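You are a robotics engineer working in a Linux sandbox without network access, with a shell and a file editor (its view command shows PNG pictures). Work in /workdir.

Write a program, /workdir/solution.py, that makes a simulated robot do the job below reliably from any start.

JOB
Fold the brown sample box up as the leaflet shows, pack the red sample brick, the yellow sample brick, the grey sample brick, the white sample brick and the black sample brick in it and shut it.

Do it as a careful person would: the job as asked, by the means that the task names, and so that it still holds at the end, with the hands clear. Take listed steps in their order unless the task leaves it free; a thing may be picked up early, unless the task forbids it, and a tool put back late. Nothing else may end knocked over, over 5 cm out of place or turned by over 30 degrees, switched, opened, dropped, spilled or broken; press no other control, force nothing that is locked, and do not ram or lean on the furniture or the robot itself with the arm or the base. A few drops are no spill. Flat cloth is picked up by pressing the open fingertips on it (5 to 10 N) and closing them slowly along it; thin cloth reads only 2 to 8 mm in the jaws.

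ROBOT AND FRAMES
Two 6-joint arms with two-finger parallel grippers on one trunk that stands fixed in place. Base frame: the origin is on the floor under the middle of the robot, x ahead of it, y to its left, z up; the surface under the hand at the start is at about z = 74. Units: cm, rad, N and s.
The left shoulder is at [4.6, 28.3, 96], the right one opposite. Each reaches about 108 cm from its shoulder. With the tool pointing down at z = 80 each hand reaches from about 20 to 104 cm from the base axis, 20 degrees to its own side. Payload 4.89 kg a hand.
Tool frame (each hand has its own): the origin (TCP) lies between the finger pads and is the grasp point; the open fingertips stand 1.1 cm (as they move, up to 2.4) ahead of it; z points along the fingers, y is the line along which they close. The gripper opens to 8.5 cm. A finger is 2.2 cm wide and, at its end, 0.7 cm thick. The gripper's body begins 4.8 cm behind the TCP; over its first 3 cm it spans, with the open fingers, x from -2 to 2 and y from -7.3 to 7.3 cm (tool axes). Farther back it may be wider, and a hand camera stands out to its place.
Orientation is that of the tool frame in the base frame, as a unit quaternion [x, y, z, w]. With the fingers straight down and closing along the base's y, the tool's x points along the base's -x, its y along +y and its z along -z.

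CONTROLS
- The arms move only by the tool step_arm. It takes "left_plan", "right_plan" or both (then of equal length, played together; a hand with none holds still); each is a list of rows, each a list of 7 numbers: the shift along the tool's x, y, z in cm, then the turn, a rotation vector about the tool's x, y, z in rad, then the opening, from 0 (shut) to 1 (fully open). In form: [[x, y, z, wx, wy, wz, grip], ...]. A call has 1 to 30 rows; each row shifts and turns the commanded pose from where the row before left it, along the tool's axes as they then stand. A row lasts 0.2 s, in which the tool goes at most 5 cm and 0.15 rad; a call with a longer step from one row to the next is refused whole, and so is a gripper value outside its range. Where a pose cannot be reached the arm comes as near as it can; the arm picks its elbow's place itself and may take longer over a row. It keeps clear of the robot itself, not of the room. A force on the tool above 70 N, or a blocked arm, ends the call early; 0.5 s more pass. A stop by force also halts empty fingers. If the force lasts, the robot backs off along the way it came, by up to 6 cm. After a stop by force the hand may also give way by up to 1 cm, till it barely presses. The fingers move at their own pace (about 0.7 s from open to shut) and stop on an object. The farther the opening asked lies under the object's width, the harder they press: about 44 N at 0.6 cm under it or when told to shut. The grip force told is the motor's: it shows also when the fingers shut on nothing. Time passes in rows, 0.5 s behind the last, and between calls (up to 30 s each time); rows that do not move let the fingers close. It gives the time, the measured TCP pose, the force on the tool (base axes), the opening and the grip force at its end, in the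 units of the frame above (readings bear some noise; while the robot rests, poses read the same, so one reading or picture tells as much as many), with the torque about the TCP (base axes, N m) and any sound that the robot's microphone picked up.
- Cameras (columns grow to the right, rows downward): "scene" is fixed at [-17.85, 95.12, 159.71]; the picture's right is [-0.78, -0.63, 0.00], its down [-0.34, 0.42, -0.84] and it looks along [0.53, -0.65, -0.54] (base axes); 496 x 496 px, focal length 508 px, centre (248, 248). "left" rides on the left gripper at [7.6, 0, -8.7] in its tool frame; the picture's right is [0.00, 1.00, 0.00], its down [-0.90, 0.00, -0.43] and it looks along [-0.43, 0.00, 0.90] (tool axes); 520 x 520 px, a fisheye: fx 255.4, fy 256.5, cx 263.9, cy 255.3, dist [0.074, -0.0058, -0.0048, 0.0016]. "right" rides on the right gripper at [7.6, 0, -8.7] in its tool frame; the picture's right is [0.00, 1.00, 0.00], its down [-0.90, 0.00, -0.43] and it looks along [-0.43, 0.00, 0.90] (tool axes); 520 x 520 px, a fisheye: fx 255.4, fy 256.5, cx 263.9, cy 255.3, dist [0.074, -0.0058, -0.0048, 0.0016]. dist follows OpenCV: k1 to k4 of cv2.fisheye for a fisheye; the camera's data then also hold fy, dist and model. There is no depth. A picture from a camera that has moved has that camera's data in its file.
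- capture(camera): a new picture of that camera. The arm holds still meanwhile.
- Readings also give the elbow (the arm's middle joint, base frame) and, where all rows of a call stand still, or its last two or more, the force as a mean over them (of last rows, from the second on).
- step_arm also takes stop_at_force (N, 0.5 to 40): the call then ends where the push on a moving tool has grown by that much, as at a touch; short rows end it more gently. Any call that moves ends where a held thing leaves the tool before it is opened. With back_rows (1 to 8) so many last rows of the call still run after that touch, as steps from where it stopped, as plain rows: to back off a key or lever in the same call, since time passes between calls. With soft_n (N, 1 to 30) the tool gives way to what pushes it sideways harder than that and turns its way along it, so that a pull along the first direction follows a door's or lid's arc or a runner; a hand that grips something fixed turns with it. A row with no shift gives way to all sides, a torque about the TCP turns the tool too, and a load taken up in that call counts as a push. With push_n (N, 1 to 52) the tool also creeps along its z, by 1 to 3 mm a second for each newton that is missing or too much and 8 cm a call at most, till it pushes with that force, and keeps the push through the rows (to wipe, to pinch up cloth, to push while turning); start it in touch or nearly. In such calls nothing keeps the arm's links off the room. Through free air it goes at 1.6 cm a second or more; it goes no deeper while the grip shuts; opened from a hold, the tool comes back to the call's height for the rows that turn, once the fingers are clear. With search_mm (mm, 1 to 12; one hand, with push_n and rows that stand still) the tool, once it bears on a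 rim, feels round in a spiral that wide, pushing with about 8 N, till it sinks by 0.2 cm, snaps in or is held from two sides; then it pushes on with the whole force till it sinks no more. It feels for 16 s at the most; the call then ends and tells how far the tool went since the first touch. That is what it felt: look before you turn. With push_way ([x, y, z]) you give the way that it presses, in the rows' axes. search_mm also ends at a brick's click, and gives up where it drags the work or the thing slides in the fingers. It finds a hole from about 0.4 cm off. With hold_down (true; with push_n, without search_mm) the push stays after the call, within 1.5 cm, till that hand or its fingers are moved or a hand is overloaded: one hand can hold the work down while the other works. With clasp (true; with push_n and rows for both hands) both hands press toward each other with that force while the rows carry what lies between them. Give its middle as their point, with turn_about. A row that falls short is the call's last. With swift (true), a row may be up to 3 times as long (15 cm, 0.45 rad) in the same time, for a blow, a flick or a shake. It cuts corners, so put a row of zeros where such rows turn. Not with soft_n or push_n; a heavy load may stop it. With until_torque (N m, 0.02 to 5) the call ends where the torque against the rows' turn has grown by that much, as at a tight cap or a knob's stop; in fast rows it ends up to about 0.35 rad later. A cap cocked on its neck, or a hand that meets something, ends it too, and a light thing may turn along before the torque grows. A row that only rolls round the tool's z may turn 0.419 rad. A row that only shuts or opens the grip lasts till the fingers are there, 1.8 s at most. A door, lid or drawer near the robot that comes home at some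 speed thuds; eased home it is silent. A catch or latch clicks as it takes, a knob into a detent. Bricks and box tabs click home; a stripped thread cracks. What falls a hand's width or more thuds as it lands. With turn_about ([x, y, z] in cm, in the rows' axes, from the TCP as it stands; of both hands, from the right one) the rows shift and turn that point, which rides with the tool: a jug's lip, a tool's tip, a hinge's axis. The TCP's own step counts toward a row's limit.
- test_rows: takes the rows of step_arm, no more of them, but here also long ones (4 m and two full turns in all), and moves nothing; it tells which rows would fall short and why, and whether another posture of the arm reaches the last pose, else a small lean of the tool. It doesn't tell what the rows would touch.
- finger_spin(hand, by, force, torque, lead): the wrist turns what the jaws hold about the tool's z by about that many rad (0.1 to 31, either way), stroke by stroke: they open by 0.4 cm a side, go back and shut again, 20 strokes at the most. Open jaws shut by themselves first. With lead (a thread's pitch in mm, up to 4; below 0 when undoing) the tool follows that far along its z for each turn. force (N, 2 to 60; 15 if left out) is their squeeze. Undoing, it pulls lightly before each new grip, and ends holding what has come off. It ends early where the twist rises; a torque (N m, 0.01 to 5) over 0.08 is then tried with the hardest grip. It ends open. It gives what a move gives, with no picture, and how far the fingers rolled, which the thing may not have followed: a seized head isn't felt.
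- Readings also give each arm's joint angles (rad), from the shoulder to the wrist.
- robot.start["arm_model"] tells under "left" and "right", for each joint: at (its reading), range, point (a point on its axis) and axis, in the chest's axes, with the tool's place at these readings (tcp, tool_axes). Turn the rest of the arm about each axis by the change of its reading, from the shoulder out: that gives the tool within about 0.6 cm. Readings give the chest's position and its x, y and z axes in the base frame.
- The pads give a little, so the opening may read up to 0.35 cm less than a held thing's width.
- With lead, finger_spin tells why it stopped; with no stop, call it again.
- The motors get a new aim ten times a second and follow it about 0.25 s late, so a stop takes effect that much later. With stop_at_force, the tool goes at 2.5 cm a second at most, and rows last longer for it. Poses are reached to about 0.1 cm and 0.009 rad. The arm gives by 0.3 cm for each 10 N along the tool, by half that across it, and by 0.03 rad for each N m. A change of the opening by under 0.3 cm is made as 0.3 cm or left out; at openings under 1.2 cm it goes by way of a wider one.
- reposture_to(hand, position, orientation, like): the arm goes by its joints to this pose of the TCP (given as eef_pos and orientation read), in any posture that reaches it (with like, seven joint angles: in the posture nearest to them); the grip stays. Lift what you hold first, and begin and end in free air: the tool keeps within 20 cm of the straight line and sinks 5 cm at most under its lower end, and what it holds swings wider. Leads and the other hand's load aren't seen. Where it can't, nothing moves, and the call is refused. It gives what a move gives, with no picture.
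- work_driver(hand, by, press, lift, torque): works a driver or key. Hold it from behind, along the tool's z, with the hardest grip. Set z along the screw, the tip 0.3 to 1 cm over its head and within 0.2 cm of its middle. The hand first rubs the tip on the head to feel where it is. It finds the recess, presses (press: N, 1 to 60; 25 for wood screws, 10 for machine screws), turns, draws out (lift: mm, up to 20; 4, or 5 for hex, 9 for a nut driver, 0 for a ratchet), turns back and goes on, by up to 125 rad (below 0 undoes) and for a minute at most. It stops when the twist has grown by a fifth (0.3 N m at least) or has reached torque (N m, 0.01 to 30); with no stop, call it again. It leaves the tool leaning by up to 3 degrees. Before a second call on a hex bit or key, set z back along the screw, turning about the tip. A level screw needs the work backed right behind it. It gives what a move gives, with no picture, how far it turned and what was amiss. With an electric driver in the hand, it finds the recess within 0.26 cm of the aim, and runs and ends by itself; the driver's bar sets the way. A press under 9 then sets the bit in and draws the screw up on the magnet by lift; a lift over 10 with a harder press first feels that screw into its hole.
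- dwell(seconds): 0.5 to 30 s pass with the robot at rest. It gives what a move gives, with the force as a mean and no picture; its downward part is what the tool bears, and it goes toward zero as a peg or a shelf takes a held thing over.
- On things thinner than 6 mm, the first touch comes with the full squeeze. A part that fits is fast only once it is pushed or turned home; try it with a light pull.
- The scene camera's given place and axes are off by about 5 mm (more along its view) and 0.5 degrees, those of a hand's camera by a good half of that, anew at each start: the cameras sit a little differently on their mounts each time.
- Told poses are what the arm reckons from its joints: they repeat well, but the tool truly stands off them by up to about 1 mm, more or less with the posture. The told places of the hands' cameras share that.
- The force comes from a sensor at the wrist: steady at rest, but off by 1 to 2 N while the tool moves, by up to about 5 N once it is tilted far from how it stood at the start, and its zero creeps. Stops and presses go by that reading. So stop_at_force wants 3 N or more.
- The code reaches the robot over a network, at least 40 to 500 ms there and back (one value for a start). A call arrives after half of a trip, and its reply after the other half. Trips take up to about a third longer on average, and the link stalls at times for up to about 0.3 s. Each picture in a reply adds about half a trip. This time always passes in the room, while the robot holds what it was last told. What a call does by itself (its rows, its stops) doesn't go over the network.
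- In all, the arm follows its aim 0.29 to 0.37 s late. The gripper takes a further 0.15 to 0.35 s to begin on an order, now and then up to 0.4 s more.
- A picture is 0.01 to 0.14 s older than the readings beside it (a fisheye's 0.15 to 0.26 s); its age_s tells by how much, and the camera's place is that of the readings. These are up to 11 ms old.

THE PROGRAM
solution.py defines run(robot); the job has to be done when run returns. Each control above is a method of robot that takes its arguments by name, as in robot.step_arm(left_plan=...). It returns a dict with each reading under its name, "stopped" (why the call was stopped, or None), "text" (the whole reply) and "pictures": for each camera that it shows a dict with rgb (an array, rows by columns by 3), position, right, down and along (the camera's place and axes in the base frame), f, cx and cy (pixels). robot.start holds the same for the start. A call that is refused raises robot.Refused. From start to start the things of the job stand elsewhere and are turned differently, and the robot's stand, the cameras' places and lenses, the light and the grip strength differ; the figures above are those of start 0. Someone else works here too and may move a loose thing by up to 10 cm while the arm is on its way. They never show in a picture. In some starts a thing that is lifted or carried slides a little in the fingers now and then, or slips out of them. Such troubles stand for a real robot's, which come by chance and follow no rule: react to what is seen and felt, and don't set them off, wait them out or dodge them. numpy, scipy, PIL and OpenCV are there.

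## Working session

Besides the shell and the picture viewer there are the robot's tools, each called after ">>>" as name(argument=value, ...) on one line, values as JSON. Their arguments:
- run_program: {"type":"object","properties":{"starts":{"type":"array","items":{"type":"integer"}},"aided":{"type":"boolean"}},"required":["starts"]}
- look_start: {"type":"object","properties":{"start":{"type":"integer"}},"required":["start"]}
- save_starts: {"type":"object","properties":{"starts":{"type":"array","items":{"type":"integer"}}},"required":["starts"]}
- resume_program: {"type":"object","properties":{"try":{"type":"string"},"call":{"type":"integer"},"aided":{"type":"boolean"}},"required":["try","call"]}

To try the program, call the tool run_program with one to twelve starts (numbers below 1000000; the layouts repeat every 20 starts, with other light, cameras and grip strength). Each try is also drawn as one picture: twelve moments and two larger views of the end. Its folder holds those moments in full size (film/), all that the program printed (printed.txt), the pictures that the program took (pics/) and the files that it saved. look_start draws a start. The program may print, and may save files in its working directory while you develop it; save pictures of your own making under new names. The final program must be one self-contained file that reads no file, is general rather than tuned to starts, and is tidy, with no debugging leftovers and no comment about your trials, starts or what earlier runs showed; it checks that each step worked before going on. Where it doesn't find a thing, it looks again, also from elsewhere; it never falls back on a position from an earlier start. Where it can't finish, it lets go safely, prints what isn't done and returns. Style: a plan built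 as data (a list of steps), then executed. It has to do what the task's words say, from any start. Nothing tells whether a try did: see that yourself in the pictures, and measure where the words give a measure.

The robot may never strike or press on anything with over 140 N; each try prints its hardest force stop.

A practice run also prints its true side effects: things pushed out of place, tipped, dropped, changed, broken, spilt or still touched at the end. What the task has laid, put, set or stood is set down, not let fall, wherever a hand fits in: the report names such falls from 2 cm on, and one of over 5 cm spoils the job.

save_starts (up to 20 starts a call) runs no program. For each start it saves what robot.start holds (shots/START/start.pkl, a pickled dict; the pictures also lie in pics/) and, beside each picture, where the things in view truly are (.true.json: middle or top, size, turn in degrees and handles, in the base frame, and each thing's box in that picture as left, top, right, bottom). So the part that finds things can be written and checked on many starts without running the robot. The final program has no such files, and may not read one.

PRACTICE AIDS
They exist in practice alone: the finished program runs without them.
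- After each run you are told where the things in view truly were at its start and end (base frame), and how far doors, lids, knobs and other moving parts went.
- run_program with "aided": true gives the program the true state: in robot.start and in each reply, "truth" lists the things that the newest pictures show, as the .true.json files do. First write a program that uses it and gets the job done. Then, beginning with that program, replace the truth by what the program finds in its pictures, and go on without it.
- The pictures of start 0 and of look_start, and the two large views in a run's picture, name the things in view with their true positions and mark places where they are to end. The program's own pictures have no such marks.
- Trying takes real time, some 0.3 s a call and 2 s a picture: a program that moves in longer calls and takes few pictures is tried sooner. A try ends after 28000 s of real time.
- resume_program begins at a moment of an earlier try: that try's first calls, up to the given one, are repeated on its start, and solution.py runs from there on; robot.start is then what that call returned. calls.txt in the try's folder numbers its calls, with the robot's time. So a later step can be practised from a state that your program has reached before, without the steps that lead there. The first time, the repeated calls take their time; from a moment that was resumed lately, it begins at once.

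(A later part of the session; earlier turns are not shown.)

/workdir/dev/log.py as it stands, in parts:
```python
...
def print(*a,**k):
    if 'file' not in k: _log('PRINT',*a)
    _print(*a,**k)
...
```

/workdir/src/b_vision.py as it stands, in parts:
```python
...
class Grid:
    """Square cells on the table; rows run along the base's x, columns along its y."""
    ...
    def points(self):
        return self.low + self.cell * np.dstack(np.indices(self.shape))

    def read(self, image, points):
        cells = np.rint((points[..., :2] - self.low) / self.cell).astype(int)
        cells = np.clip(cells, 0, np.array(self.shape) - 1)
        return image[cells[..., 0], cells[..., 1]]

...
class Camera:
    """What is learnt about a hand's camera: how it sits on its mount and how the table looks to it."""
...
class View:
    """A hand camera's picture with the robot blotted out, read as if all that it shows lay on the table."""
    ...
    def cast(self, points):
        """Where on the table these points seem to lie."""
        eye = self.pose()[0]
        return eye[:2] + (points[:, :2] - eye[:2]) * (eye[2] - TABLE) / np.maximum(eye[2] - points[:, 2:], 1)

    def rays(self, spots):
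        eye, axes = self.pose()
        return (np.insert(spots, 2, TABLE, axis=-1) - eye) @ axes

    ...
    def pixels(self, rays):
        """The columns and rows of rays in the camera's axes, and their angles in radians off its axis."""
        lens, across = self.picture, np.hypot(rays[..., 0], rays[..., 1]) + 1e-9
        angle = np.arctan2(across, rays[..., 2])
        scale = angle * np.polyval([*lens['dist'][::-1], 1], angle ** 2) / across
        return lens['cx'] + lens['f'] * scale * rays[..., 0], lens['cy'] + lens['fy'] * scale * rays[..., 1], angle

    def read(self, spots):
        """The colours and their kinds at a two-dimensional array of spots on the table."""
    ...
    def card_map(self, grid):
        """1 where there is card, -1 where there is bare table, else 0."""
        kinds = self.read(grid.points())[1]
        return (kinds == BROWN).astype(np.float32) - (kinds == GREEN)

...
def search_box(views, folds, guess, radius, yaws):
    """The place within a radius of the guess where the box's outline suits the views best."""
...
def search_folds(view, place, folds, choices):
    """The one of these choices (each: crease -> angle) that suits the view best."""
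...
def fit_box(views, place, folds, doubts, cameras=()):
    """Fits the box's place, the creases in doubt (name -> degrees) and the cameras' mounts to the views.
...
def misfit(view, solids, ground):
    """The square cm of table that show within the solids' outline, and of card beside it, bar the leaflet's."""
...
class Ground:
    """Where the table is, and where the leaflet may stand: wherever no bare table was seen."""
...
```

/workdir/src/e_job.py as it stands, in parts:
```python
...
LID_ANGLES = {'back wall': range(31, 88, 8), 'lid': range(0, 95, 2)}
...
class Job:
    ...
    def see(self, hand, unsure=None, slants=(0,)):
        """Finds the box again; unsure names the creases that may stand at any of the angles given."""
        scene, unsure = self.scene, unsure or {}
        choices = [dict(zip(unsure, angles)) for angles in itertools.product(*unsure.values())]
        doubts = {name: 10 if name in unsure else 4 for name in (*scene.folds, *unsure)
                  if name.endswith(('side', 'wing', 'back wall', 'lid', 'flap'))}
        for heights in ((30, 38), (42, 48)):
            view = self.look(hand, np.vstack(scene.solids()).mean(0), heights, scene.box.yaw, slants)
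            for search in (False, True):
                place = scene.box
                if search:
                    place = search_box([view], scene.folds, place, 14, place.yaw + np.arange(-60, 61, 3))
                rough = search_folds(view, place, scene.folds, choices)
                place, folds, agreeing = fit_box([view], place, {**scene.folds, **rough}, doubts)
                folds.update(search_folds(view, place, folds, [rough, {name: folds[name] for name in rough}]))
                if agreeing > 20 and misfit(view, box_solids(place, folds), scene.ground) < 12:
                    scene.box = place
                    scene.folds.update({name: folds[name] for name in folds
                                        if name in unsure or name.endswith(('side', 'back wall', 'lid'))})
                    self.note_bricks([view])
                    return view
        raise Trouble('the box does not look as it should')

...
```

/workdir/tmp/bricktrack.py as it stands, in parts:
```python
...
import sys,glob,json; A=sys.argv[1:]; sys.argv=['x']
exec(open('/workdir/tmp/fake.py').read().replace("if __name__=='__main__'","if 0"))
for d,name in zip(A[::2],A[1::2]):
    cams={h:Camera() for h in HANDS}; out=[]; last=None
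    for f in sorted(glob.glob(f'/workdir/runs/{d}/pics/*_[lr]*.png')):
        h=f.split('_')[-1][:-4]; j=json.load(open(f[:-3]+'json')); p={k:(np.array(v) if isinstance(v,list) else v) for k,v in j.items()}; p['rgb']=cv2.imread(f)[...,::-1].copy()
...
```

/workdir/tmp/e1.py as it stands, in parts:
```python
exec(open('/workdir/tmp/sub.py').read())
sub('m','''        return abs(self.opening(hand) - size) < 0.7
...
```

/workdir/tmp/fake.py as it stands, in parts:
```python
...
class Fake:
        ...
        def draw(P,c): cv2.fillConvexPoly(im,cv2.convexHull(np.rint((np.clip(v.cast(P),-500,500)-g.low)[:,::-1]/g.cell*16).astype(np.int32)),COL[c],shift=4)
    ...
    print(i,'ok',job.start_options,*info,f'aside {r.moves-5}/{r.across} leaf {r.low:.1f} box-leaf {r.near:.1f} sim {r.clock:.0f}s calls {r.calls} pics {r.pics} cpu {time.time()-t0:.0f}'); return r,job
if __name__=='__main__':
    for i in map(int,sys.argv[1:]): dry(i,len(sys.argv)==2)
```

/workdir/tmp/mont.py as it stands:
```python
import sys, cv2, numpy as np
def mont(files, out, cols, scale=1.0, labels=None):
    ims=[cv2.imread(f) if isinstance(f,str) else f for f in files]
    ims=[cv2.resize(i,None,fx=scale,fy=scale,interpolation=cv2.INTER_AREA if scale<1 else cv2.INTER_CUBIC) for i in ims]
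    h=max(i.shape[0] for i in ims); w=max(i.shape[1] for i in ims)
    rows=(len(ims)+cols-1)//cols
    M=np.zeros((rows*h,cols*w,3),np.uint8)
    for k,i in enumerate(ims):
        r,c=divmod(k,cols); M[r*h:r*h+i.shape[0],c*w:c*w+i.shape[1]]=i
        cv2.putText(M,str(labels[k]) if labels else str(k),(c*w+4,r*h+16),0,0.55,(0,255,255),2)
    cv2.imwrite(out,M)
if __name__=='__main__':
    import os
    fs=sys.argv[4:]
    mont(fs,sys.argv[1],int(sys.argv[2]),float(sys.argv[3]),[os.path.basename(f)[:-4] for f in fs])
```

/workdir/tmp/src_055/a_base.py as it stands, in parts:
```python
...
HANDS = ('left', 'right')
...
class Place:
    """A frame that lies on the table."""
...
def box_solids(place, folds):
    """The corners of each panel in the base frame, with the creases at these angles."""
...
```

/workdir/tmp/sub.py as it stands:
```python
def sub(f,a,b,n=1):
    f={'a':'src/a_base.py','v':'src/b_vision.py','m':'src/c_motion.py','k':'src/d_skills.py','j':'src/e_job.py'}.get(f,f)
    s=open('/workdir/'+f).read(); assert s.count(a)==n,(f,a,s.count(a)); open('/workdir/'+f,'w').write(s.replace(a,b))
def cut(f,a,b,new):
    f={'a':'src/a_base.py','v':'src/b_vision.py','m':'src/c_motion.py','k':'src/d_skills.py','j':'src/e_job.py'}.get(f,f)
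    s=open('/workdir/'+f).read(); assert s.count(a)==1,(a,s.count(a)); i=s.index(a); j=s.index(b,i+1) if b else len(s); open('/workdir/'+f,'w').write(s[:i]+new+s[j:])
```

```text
truly, at the start (base frame, cm): brown sample box middle [50.2, 0.3, 74.1], turned 74.0 degrees; red sample brick middle [47.2, -30.4, 74.9], turned 172.0 degrees; brown sample box inside top [50.1, 0.4, 74.3], turned 74.0 degrees; yellow sample brick middle [75.4, -20.9, 74.9], turned -157.0 degrees; grey sample brick middle [67.0, -29.1, 74.9], turned -136.0 degrees; white sample brick middle [53.5, 31.6, 74.9], turned 75.0 degrees; black sample brick middle [63.3, 19.9, 74.9], turned 108.0 degrees; brown sample box right side middle [53.6, 11.9, 74.1], turned to -0.0 degrees (shut 90.0, open 0.0); brown sample box right back ear middle [44.3, 14.5, 74.1], turned to 0.0 degrees (shut 90.0, open 0.0); brown sample box right front ear middle [63.2, 9.1, 74.1], turned to -0.0 degrees (shut 90.0, open 0.0); brown sample box back wall middle [40.9, 3.0, 74.1], turned to -0.0 degrees (shut 90.0, open 0.0); brown sample box front wall middle [59.6, -2.4, 74.1], turned to -0.0 degrees (shut 90.0, open 0.0); brown sample box left front ear middle [56.5, -14.0, 74.1], turned to -0.0 degrees (shut 90.0, open 0.0); brown sample box right lid wing middle [34.7, 16.2, 74.1], turned to 0.0 degrees (shut 90.0, open 0.0); brown sample box wall top middle [62.2, -3.1, 74.1], turned to 0.0 degrees (shut 90.0, open 0.0); brown sample box inner wall middle [64.8, -3.9, 74.1], turned to 0.0 degrees (shut 90.0, open 0.0)
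truly, at the end (base frame, cm): brown sample box middle [47.7, -11.5, 74.1], turned -146.0 degrees; red sample brick middle [48.1, -11.8, 75.2], turned -56.0 degrees; brown sample box inside top [47.8, -11.6, 74.3], turned -146.0 degrees; yellow sample brick middle [45.5, -13.5, 75.2], turned 124.0 degrees; grey sample brick middle [42.8, -15.4, 75.2], turned 123.0 degrees; white sample brick middle [51.0, -9.9, 75.2], turned -57.0 degrees; black sample brick middle [53.7, -7.9, 75.2], turned 124.0 degrees; brown sample box right back ear middle [45.8, -21.3, 76.5], turned to 89.4 degrees (shut 90.0, open 0.0); brown sample box right lid wing middle [40.2, -16.9, 77.0], turned to 88.1 degrees (shut 90.0, open 0.0); brown sample box back wall middle [51.9, -17.8, 76.5], turned to 87.5 degrees (shut 90.0, open 0.0); brown sample box right side middle [39.7, -16.8, 76.5], turned to 89.2 degrees (shut 90.0, open 0.0); brown sample box lid middle [48.1, -12.1, 78.8], turned to 92.7 degrees (shut 90.0, open 0.0); brown sample box left back ear middle [57.4, -13.5, 76.4], turned to 90.0 degrees (shut 90.0, open 0.0)
truly, parts that move: brown sample box right side turns from 90 (shut) to 0 (open) degrees: -0 at the start, -0 to 140.9 on the way, 89.2 at the end; brown sample box right back ear turns from 90 (shut) to 0 (open) degrees: 0 at the start, -13.4 to 158.4 on the way, 89.4 at the end; brown sample box right front ear turns from 90 (shut) to 0 (open) degrees: -0 at the start, -13.5 to 161.3 on the way, 89.6 at the end; brown sample box back wall turns from 90 (shut) to 0 (open) degrees: -0 at the start, -1.2 to 90.7 on the way, 87.5 at the end; brown sample box front wall turns from 90 (shut) to 0 (open) degrees: -0 at the start, -0 to 91.2 on the way, 89.4 at the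 end; brown sample box left front ear turns from 90 (shut) to 0 (open) degrees: -0 at the start, -13.1 to 160.9 on the way, 89.6 at the end; brown sample box right lid wing turns from 90 (shut) to 0 (open) degrees: 0 at the start, -0.8 to 149.4 on the way, 88.1 at the end; brown sample box wall top turns from 90 (shut) to 0 (open) degrees: 0 at the start, 0 to 96.8 on the way, 87.6 at the end
The box is folded, packed and shut.

start 11017: the program ran to its end; ended at 1125 s after 600 calls; force stops 0; side effects: none; picture: runs/057_start11017/film.png
truly, at the start (base frame, cm): brown sample box middle [69.1, -3.0, 74.1], turned 68.0 degrees; red sample brick middle [37.8, -11.6, 74.9], turned 67.0 degrees; brown sample box inside top [69.0, -3.0, 74.3], turned 68.0 degrees; yellow sample brick middle [44.5, -26.3, 74.9], turned 30.0 degrees; grey sample brick middle [65.5, -27.1, 74.9], turned 125.0 degrees; white sample brick middle [47.3, 35.5, 74.9], turned -109.0 degrees; black sample brick middle [60.0, 27.1, 74.9], turned 52.0 degrees; brown sample box right lid wing middle [55.4, 14.5, 74.1], turned to 0.0 degrees (shut 90.0, open 0.0); brown sample box left front ear middle [73.8, -17.9, 74.1], turned to -0.0 degrees (shut 90.0, open 0.0); brown sample box left side middle [64.6, -14.2, 74.1], turned to 0.0 degrees (shut 90.0, open 0.0); brown sample box right back ear middle [64.7, 11.7, 74.1], turned to 0.0 degrees (shut 90.0, open 0.0); brown sample box left back ear middle [55.6, -10.4, 74.1], turned to 0.0 degrees (shut 90.0, open 0.0); leaflet middle [87.3, 35.5, 87.3], turned -98.0 degrees; brown sample box front wall middle [78.2, -6.8, 74.1], turned to -0.0 degrees (shut 90.0, open 0.0); brown sample box wall top middle [80.7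, -7.8, 74.1], turned to -0.0 degrees (shut 90.0, open 0.0); brown sample box lid middle [51.5, 4.2, 74.1], turned to 0.0 degrees (shut 90.0, open 0.0)
truly, at the end (base frame, cm): brown sample box middle [47.5, -11.1, 74.1], turned -147.0 degrees; red sample brick middle [47.7, -11.5, 75.2], turned -57.0 degrees; brown sample box inside top [47.6, -11.2, 74.3], turned -147.0 degrees; yellow sample brick middle [45.1, -13.1, 75.2], turned -57.0 degrees; grey sample brick middle [42.2, -15.1, 75.2], turned -56.0 degrees; white sample brick middle [50.2, -9.7, 75.2], turned 123.0 degrees; black sample brick middle [52.9, -7.9, 75.2], turned -57.0 degrees; brown sample box right back ear middle [45.6, -20.9, 76.5], turned to 89.4 degrees (shut 90.0, open 0.0); brown sample box right lid wing middle [40.0, -16.5, 77.0], turned to 87.6 degrees (shut 90.0, open 0.0); brown sample box back wall middle [51.7, -17.4, 76.5], turned to 87.4 degrees (shut 90.0, open 0.0); brown sample box right side middle [39.5, -16.4, 76.5], turned to 89.2 degrees (shut 90.0, open 0.0); brown sample box lid middle [47.9, -11.7, 78.8], turned to 92.9 degrees (shut 90.0, open 0.0); brown sample box left back ear middle [57.3, -13.1, 76.5], turned to 89.4 degrees (shut 90.0, open 0.0)
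truly, parts that move: brown sample box right lid wing turns from 90 (shut) to 0 (open) degrees: 0 at the start, -0.8 to 147.3 on the way, 87.6 at the end; brown sample box left front ear turns from 90 (shut) to 0 (open) degrees: -0 at the start, -9.4 to 160.8 on the way, 89.6 at the end; brown sample box left side turns from 90 (shut) to 0 (open) degrees: 0 at the start, 0 to 139 on the way, 89.5 at the end; brown sample box right back ear turns from 90 (shut) to 0 (open) degrees: 0 at the start, -12.2 to 161.1 on the way, 89.4 at the end; brown sample box left back ear turns from 90 (shut) to 0 (open) degrees: 0 at the start, -9.4 to 156.7 on the way, 89.4 at the end; brown sample box front wall turns from 90 (shut) to 0 (open) degrees: -0 at the start, -0 to 90.6 on the way, 89.4 at the end; brown sample box wall top turns from 90 (shut) to 0 (open) degrees: -0 at the start, -0 to 97.9 on the way, 86.7 at the end; brown sample box lid turns from 90 (shut) to 0 (open) degrees: 0 at the start, -3.8 to 92.9 on the way, 92.9 at the end
The box is folded, packed and shut.

start 12004: the program ran to its end; ended at 1115 s after 578 calls; force stops 0; side effects: none; picture: runs/057_start12004/film.png
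truly, at the start (base frame, cm): brown sample box middle [57.4, 7.9, 74.1], turned -74.0 degrees; red sample brick middle [46.7, -15.2, 74.9], turned 107.0 degrees; brown sample box inside top [57.5, 7.9, 74.3], turned -74.0 degrees; yellow sample brick middle [31.9, -5.7, 74.9], turned -97.0 degrees; grey sample brick middle [27.4, -20.4, 74.9], turned 142.0 degrees; white sample brick middle [41.7, 27.0, 74.9], turned 38.0 degrees; black sample brick middle [28.8, 25.5, 74.9], turned 157.0 degrees; brown sample box left back ear middle [63.3, 22.1, 74.1], turned to 0.0 degrees (shut 90.0, open 0.0); leaflet middle [76.9, 49.9, 87.3], turned -90.0 degrees; brown sample box left lid wing middle [72.8, 23.9, 74.1], turned to 0.0 degrees (shut 90.0, open 0.0); brown sample box left side middle [54.0, 19.4, 74.1], turned to 0.0 degrees (shut 90.0, open 0.0); brown sample box back wall middle [66.7, 10.6, 74.1], turned to -0.0 degrees (shut 90.0, open 0.0); brown sample box left front ear middle [44.4, 16.6, 74.1], turned to -0.0 degrees (shut 90.0, open 0.0); brown sample box lid middle [75.6, 13.2, 74.1], turned to 0.0 degrees (shut 90.0, open 0.0); brown sample box right side middle [60.7, -3.6, 74.1], turned to 0.0 degrees (shut 90.0, open 0.0); brown sample box right front ear middle [51.1, -6.4, 74.1], turned to -0.0 degrees (shut 90.0, open 0.0)
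truly, at the end (base frame, cm): brown sample box middle [47.6, -11.4, 74.1], turned -149.0 degrees; red sample brick middle [47.9, -11.6, 75.2], turned -59.0 degrees; brown sample box inside top [47.7, -11.6, 74.3], turned -149.0 degrees; yellow sample brick middle [45.1, -13.3, 75.2], turned 121.0 degrees; grey sample brick middle [42.3, -15.0, 75.2], turned -58.0 degrees; white sample brick middle [50.5, -10.0, 75.2], turned -59.0 degrees; black sample brick middle [53.5, -8.1, 75.2], turned -59.0 degrees; brown sample box right back ear middle [45.2, -21.1, 76.5], turned to 89.4 degrees (shut 90.0, open 0.0); brown sample box right lid wing middle [39.9, -16.5, 77.1], turned to 89.6 degrees (shut 90.0, open 0.0); brown sample box back wall middle [51.5, -17.9, 76.5], turned to 87.6 degrees (shut 90.0, open 0.0); brown sample box right side middle [39.3, -16.4, 76.5], turned to 89.2 degrees (shut 90.0, open 0.0); brown sample box lid middle [47.9, -12.0, 78.8], turned to 92.5 degrees (shut 90.0, open 0.0); leaflet middle [76.9, 49.9, 87.3], turned -90.0 degrees; brown sample box left back ear middle [57.2, -13.9, 76.5], turned to 89.5 degrees (shut 90.0, open 0.0)
truly, parts that move: brown sample box left back ear turns from 90 (shut) to 0 (open) degrees: 0 at the start, -13.8 to 158.8 on the way, 89.5 at the end; brown sample box left lid wing turns from 90 (shut) to 0 (open) degrees: 0 at the start, 0 to 156.5 on the way, 92.3 at the end; brown sample box left side turns from 90 (shut) to 0 (open) degrees: 0 at the start, 0 to 141.1 on the way, 89.9 at the end; brown sample box back wall turns from 90 (shut) to 0 (open) degrees: -0 at the start, -1.2 to 90.7 on the way, 87.6 at the end; brown sample box left front ear turns from 90 (shut) to 0 (open) degrees: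 -0 at the start, -13.8 to 159.3 on the way, 89.6 at the end; brown sample box lid turns from 90 (shut) to 0 (open) degrees: 0 at the start, -4.2 to 92.5 on the way, 92.5 at the end; brown sample box right side turns from 90 (shut) to 0 (open) degrees: 0 at the start, 0 to 141.8 on the way, 89.2 at the end; brown sample box right front ear turns from 90 (shut) to 0 (open) degrees: -0 at the start, -15.9 to 161.8 on the way, 89.6 at the end
The box is folded, packed and shut.
```

```bash
cd /workdir; ls runs/057_start8002/pics/*.png | sed 's/.*\///' | tail -14 | tr '\n' ' '; python3 - <<'E'
import sys,glob,cv2; sys.path.insert(0,'/workdir/tmp')
from mont import mont
fs=sorted(glob.glob('/workdir/runs/057_start8002/pics/*_right.png'))[-9:-1]
mont([cv2.imread(f)[40:330,90:440] for f in fs],'/workdir/tmp/e2.png',4,1.0,[f.split('/')[-1][:3] for f in fs])
E
```

```text
587_right.png 606_right.png 617_right.png 637_right.png 649_left.png 662_right.png 666_right.png 677_right.png 690_left.png 702_right.png 714_right.png 726_right.png 735_right.png 767_right.png 
```

View /workdir/tmp/e2.png

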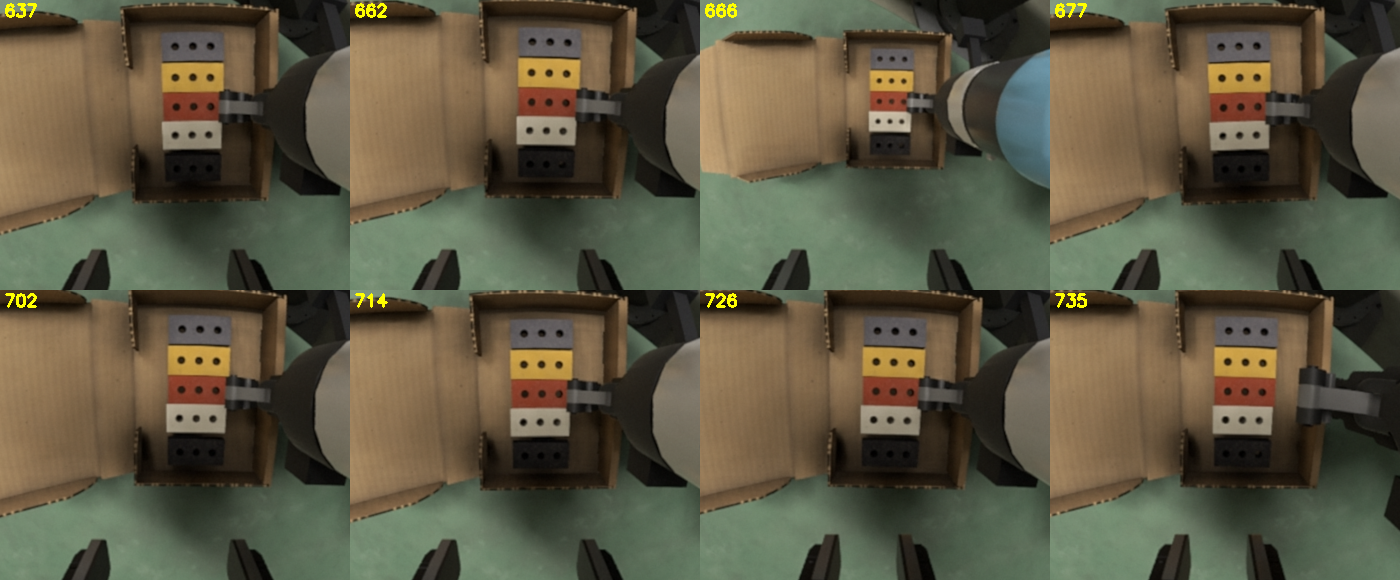

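```bash
cd /workdir; cat > tmp/replay.py <<'E'
"""Views of a plain run, with the mounts calibrated from its survey pictures."""
import sys,glob,json; A=sys.argv[1:]; sys.argv=['x']
exec(open('/workdir/tmp/fake.py').read().replace("if __name__=='__main__'","if 0"))
def load(f,cams):
    h=f.split('_')[-1][:-4]; j=json.load(open(f[:-3]+'json')); p={k:(np.array(v) if isinstance(v,list) else v) for k,v in j.items()}; p['rgb']=cv2.imread(f)[...,::-1].copy()
    return View(p,cams[h],np.zeros((0,4)))
def prepare(d):
    cams={h:Camera() for h in HANDS}; fs=sorted(glob.glob(f'/workdir/runs/{d}/pics/*_[lr]*.png'))[2:]
    vs=[load(f,cams) for f in fs[:14]]; first,views=vs[:2],vs[2:]
    place=search_box(views,{},Place(55,0,0),45,range(0,360,4)); place=fit_box(views,place,{},{},list(cams.values()))[0]
    return cams,fs,Ground(first+views[:8],box_solids(place,{}))
TRAY={'left side':90,'right side':90,'front wall':89,'wall top':84,'inner wall':95,'back wall':38,**{f'{s} {e} ear':93 for s in HANDS for e in('front','back')}}
def overlay(v,solids,half=27):
    g=Grid(np.vstack(solids).mean(0),half,0.1); c,k=v.read(g.points()); col,row,_=np.float32(v.pixels(v.rays(g.points())))
    im=cv2.remap(v.picture['rgb'][...,::-1].copy(),col,row,cv2.INTER_LINEAR); km=np.array([(0,140,0),(40,110,170),(200,200,200),(0,230,230),(0,0,220),(0,0,0)],np.uint8)[k]
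    sh=g.draw([v.cast(s) for s in solids]); e=sh>cv2.erode(sh,np.ones((3,3),np.uint8)); im[e]=km[e]=(255,0,255)
    return im,km
E
cat > tmp/w1.py <<'E'
exec(open('/workdir/tmp/replay.py').read())
sys.path.insert(0,'/workdir/tmp'); from mont import mont
cams,fs,ground=prepare('057_start8002'); ims=[]
for n in (637,662,666,677,702,714):
    v=load([f for f in fs if f'/{n}_' in f][0],cams); folds={**TRAY,'left wing':90,'right wing':90}
    doubts={k:4 for k in folds if k.endswith(('side','wing','back wall'))}; doubts['right wing']=10
    place=search_box([v],folds,Place(53,-11,-150),6,range(-156,-143,2)); place,folds,ag=fit_box([v],place,folds,doubts)
    g=Grid(place.origin,50,0.2); seen=v.card_map(g)
    sc=[(seen*g.draw([v.cast(c) for c in box_solids(place,{**folds,'right wing':a})])).sum() for a in range(70,121,5)]
    print(n,f'({place.x:.2f},{place.y:.2f},{place.yaw:.1f})',ag,{k:round(folds[k]) for k in doubts},'misfit',round(misfit(v,box_solids(place,folds),ground),1),np.array(sc,int)-int(max(sc)))
    if n in(637,662,677): ims+=overlay(v,box_solids(place,folds),24)
mont(ims[::2]+ims[1::2],'/workdir/tmp/e2.png',3,0.9)
E
OMP_NUM_THREADS=1 python3 tmp/w1.py
```

```text
637 (53.73,-11.20,-147.3) 101.0 {'left side': 91, 'right side': 92, 'back wall': 33, 'left wing': 90, 'right wing': 92} misfit 3.5 [-423 -339 -247 -123    0  -21 -183 -353 -448 -448 -454]
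662 (53.08,-10.97,-149.9) 97.5 {'left side': 91, 'right side': 92, 'back wall': 33, 'left wing': 90, 'right wing': 92} misfit 0.7 [-353 -282 -197 -103    0   -2 -135 -292 -411 -411 -411]
666 (53.09,-10.98,-150.0) 88.0 {'left side': 91, 'right side': 91, 'back wall': 34, 'left wing': 91, 'right wing': 95} misfit 12.2 [-604 -480 -353 -228  -83    0 -138 -269 -268 -268 -270]
677 (53.46,-10.88,-148.1) 101.5 {'left side': 92, 'right side': 91, 'back wall': 38, 'left wing': 90, 'right wing': 93} misfit 3.0 [-432 -348 -258 -138  -19    0 -146 -321 -432 -432 -432]
702 (52.96,-10.87,-150.0) 99.0 {'left side': 91, 'right side': 92, 'back wall': 37, 'left wing': 90, 'right wing': 92} misfit 0.0 [-321 -259 -194 -101    0   -1 -131 -266 -418 -418 -420]
714 (53.27,-10.90,-148.9) 99.5 {'left side': 92, 'right side': 91, 'back wall': 35, 'left wing': 90, 'right wing': 94} misfit 4.7 [-455 -382 -304 -205  -77    0 -139 -283 -400 -402 -402]
```

View /workdir/tmp/e2.png

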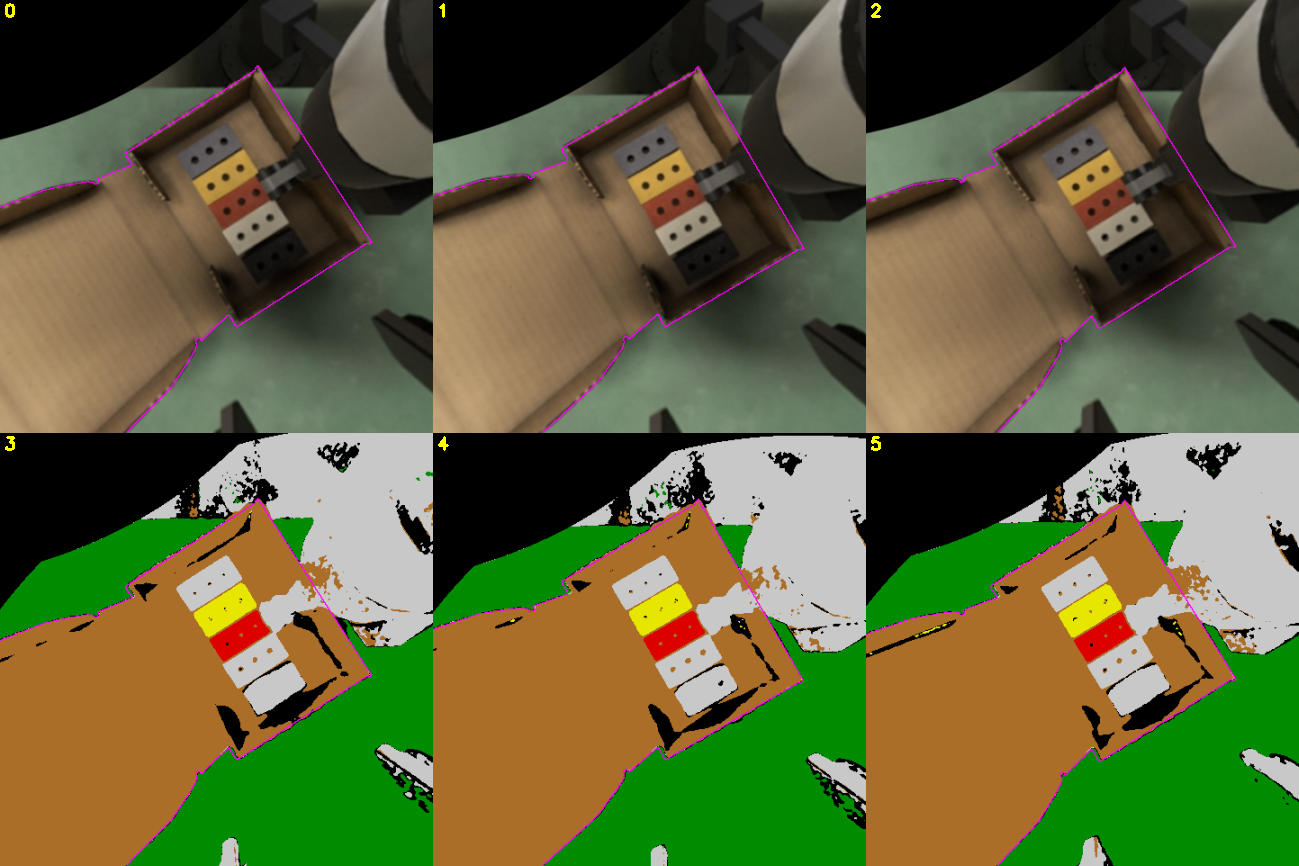

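```bash
cd /workdir; python3 - <<'E'
exec(open('/workdir/tmp/sub.py').read())
sub('j','''                place = scene.box
                if search:
                    place = search_box([view], scene.folds, place, 14, place.yaw + np.arange(-60, 61, 3))
                rough = search_folds(view, place, scene.folds, choices)
                place, folds, agreeing = fit_box([view], place, {**scene.folds, **rough}, doubts)
''','''                place, folds = scene.box, scene.folds
                if search:
                    place = search_box([view], folds, place, 14, place.yaw + np.arange(-60, 61, 3))
                for _ in range(2 if unsure else 1):
                    rough = search_folds(view, place, folds, choices)
                    place, folds, agreeing = fit_box([view], place, {**folds, **rough}, doubts)
''')
E
cat > tmp/w2.py <<'E'
exec(open('/workdir/tmp/replay.py').read())
def see(v,place,folds,unsure,passes):
    choices=[dict(zip(unsure,a)) for a in itertools.product(*unsure.values())]
    doubts={n:10 if n in unsure else 4 for n in (*folds,*unsure) if n.endswith(('side','wing','back wall','lid','flap'))}
    for _ in range(passes):
        rough=search_folds(v,place,folds,choices); place,folds,ag=fit_box([v],place,{**folds,**rough},doubts)
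    folds.update(search_folds(v,place,folds,[rough,{n:folds[n] for n in rough}]))
    return [round(folds[n]) for n in unsure]
if A[0]=='8002':
    cams,fs,ground=prepare('057_start8002')
    for n in (637,677,714):
        v=load([f for f in fs if f'/{n}_' in f][0],cams); folds={**TRAY,'back wall':34,'left wing':90,'right wing':90}
        print(n,[see(v,Place(53.05,-10.95,-150),folds,{'right wing':range(0,121,5)},p) for p in (1,2)])
else:
  for d in sorted(glob.glob(f'/workdir/runs/{A[0]}_start*')):
    lines=open(d+'/log.txt').read().split('\n'); step=''; out=[]; seen=set()
    for l in lines:
        if '=====' in l: step=l.split('===== ')[1]
        if 'capture' in l: where=l
        if '  FIT' in l and ('measure' in where or 'check_shut' in where):
            n=int(l[1:].split()[0]); f=f'{d}/fit_{n:03d}.pkl'
            if n in seen: continue
            seen.add(n); pic,mount,table,place,folds,doubts,res,rf,T=pickle.load(open(f,'rb')); c=Camera(); c.mount,c.table=mount,table; v=View(pic,c,pic['spheres'])
            if 'ear' in step: name=step[9:-3]; unsure={name:range(3,121,10)}; folds[name]=93
            elif 'shut' in step: unsure=LID_ANGLES; folds.update({'back wall':87,'lid':91})
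            else:
                name=[k for k in doubts if doubts[k]==10][0]; unsure={name:range(0,91,4) if name=='back wall' else range(0,121,5)}
                folds[name]={'back wall':38,'flap':62}.get(name,84 if 'side' in name else 90)
            a,b=[see(v,Place(*place),dict(folds),unsure,p) for p in (1,2)]
            out.append('/'.join(map(str,a))+('' if a==b else '>'+'/'.join(map(str,b))))
    print(d[-8:],*out,flush=True)
E
OMP_NUM_THREADS=1 python3 tmp/w2.py 8002; (OMP_NUM_THREADS=1 timeout 550 python3 tmp/w2.py 048 > tmp/o1.txt 2>&1 &); OMP_NUM_THREADS=1 timeout 540 python3 tmp/w2.py 049; cat tmp/o1.txt
```

```text
637 [[111], [110]]
677 [[93], [93]]
714 [[94], [94]]
start300
start305
start306
start308
start309
start310
start313
start316
start318
start319
_start21
_start22
_start23
_start24
_start27
_start31
_start32
_start34
_start35
_start37
```

```bash
cd /workdir; cat > tmp/w3.py <<'E'
exec(open('/workdir/tmp/replay.py').read())
sys.path.insert(0,'/workdir/tmp'); from mont import mont
cams,fs,ground=prepare('057_start8002'); ims=[]
v=load([f for f in fs if '/637_' in f][0],cams); folds={**TRAY,'back wall':34,'left wing':90,'right wing':90}; place=Place(53.05,-10.95,-150)
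doubts={k:4 for k in folds if k.endswith(('side','wing','back wall'))}; doubts['right wing']=10
for p in range(3):
    g=Grid(place.origin,50,0.2); seen=v.card_map(g)
    sc=[(seen*g.draw([v.cast(c) for c in box_solids(place,{**folds,'right wing':a})])).sum() for a in range(70,121,5)]
    rough=search_folds(v,place,folds,[{'right wing':a} for a in range(0,121,5)]); print(rough,np.array(sc,int)-int(max(sc)))
    place,folds,ag=fit_box([v],place,{**folds,**rough},doubts)
    print(f'({place.x:.2f},{place.y:.2f},{place.yaw:.1f})',ag,{k:round(folds[k]) for k in doubts},'misfit',round(misfit(v,box_solids(place,folds),ground),1))
    ims.append(overlay(v,box_solids(place,folds),28)[0])
mont(ims[:2],'/workdir/tmp/e2.png',2,1.1)
E
OMP_NUM_THREADS=1 python3 tmp/w3.py
```

```text
{'right wing': 110} [-859 -796 -718 -630 -527 -414 -279 -146   -2   -2    0]
(53.53,-11.34,-147.6) 85.0 {'left side': 88, 'right side': 95, 'back wall': 45, 'left wing': 102, 'right wing': 111} misfit 80.5
{'right wing': 110} [-906 -842 -771 -678 -571 -451 -308 -161   -5    0    0]
(53.53,-11.35,-147.5) 84.5 {'left side': 88, 'right side': 95, 'back wall': 45, 'left wing': 102, 'right wing': 110} misfit 79.8
{'right wing': 110} [-903 -845 -770 -677 -569 -446 -307 -165   -4    0    0]
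(53.54,-11.34,-147.6) 82.0 {'left side': 88, 'right side': 95, 'back wall': 45, 'left wing': 102, 'right wing': 111} misfit 79.8
```

View /workdir/tmp/e2.png

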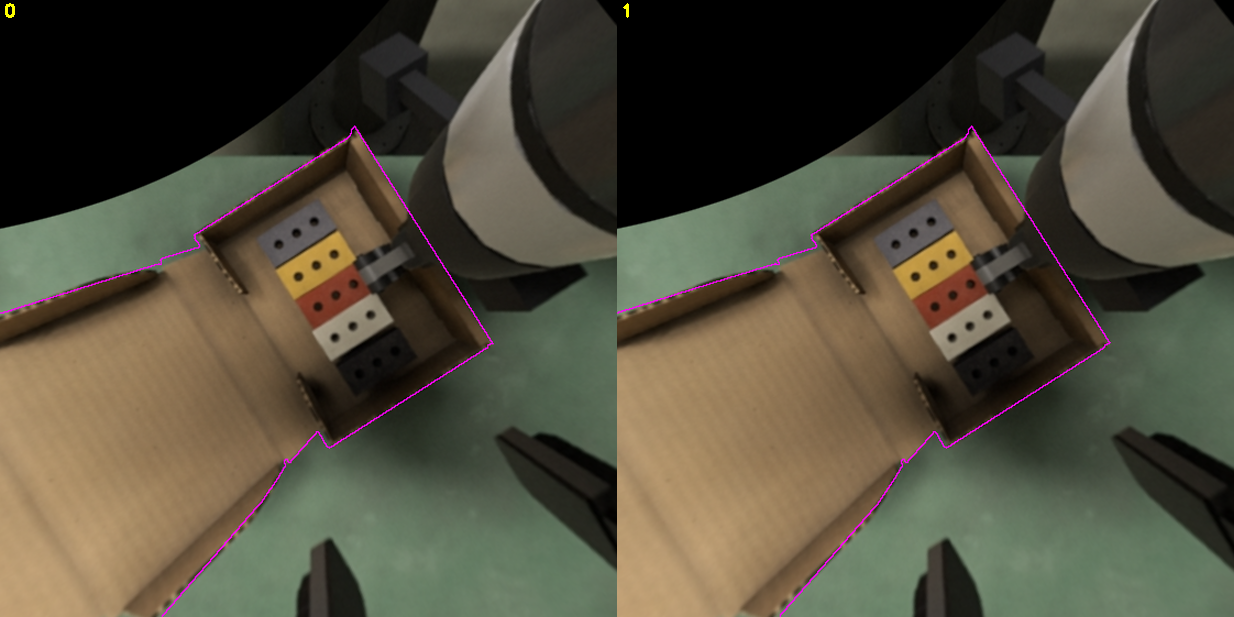

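```bash
cd /workdir && md5sum solution.py runs/057_start8002/solution.py && diff -r src tmp/src_055; wc -l solution.py src/*.py; ls runs | tail -15
```

```text
5e1307d491454ae3d212a574b4537e38  solution.py
5e1307d491454ae3d212a574b4537e38  runs/057_start8002/solution.py
diff -r src/e_job.py tmp/src_055/e_job.py
123c123
<                 place, folds = scene.box, scene.folds
---
>                 place = scene.box
125,128c125,127
<                     place = search_box([view], folds, place, 14, place.yaw + np.arange(-60, 61, 3))
<                 for _ in range(2 if unsure else 1):
<                     rough = search_folds(view, place, folds, choices)
<                     place, folds, agreeing = fit_box([view], place, {**folds, **rough}, doubts)
---
>                     place = search_box([view], scene.folds, place, 14, place.yaw + np.arange(-60, 61, 3))
>                 rough = search_folds(view, place, scene.folds, choices)
>                 place, folds, agreeing = fit_box([view], place, {**scene.folds, **rough}, doubts)
  1893 solution.py
   168 src/a_base.py
   307 src/b_vision.py
   408 src/c_motion.py
   441 src/d_skills.py
   570 src/e_job.py
  3787 total
056_start436
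056_start438
056_start439
057_start10001
057_start1007
057_start11017
057_start12004
057_start2511
057_start3014
057_start4018
057_start5016
057_start6010
057_start7006
057_start8002
057_start9015
```

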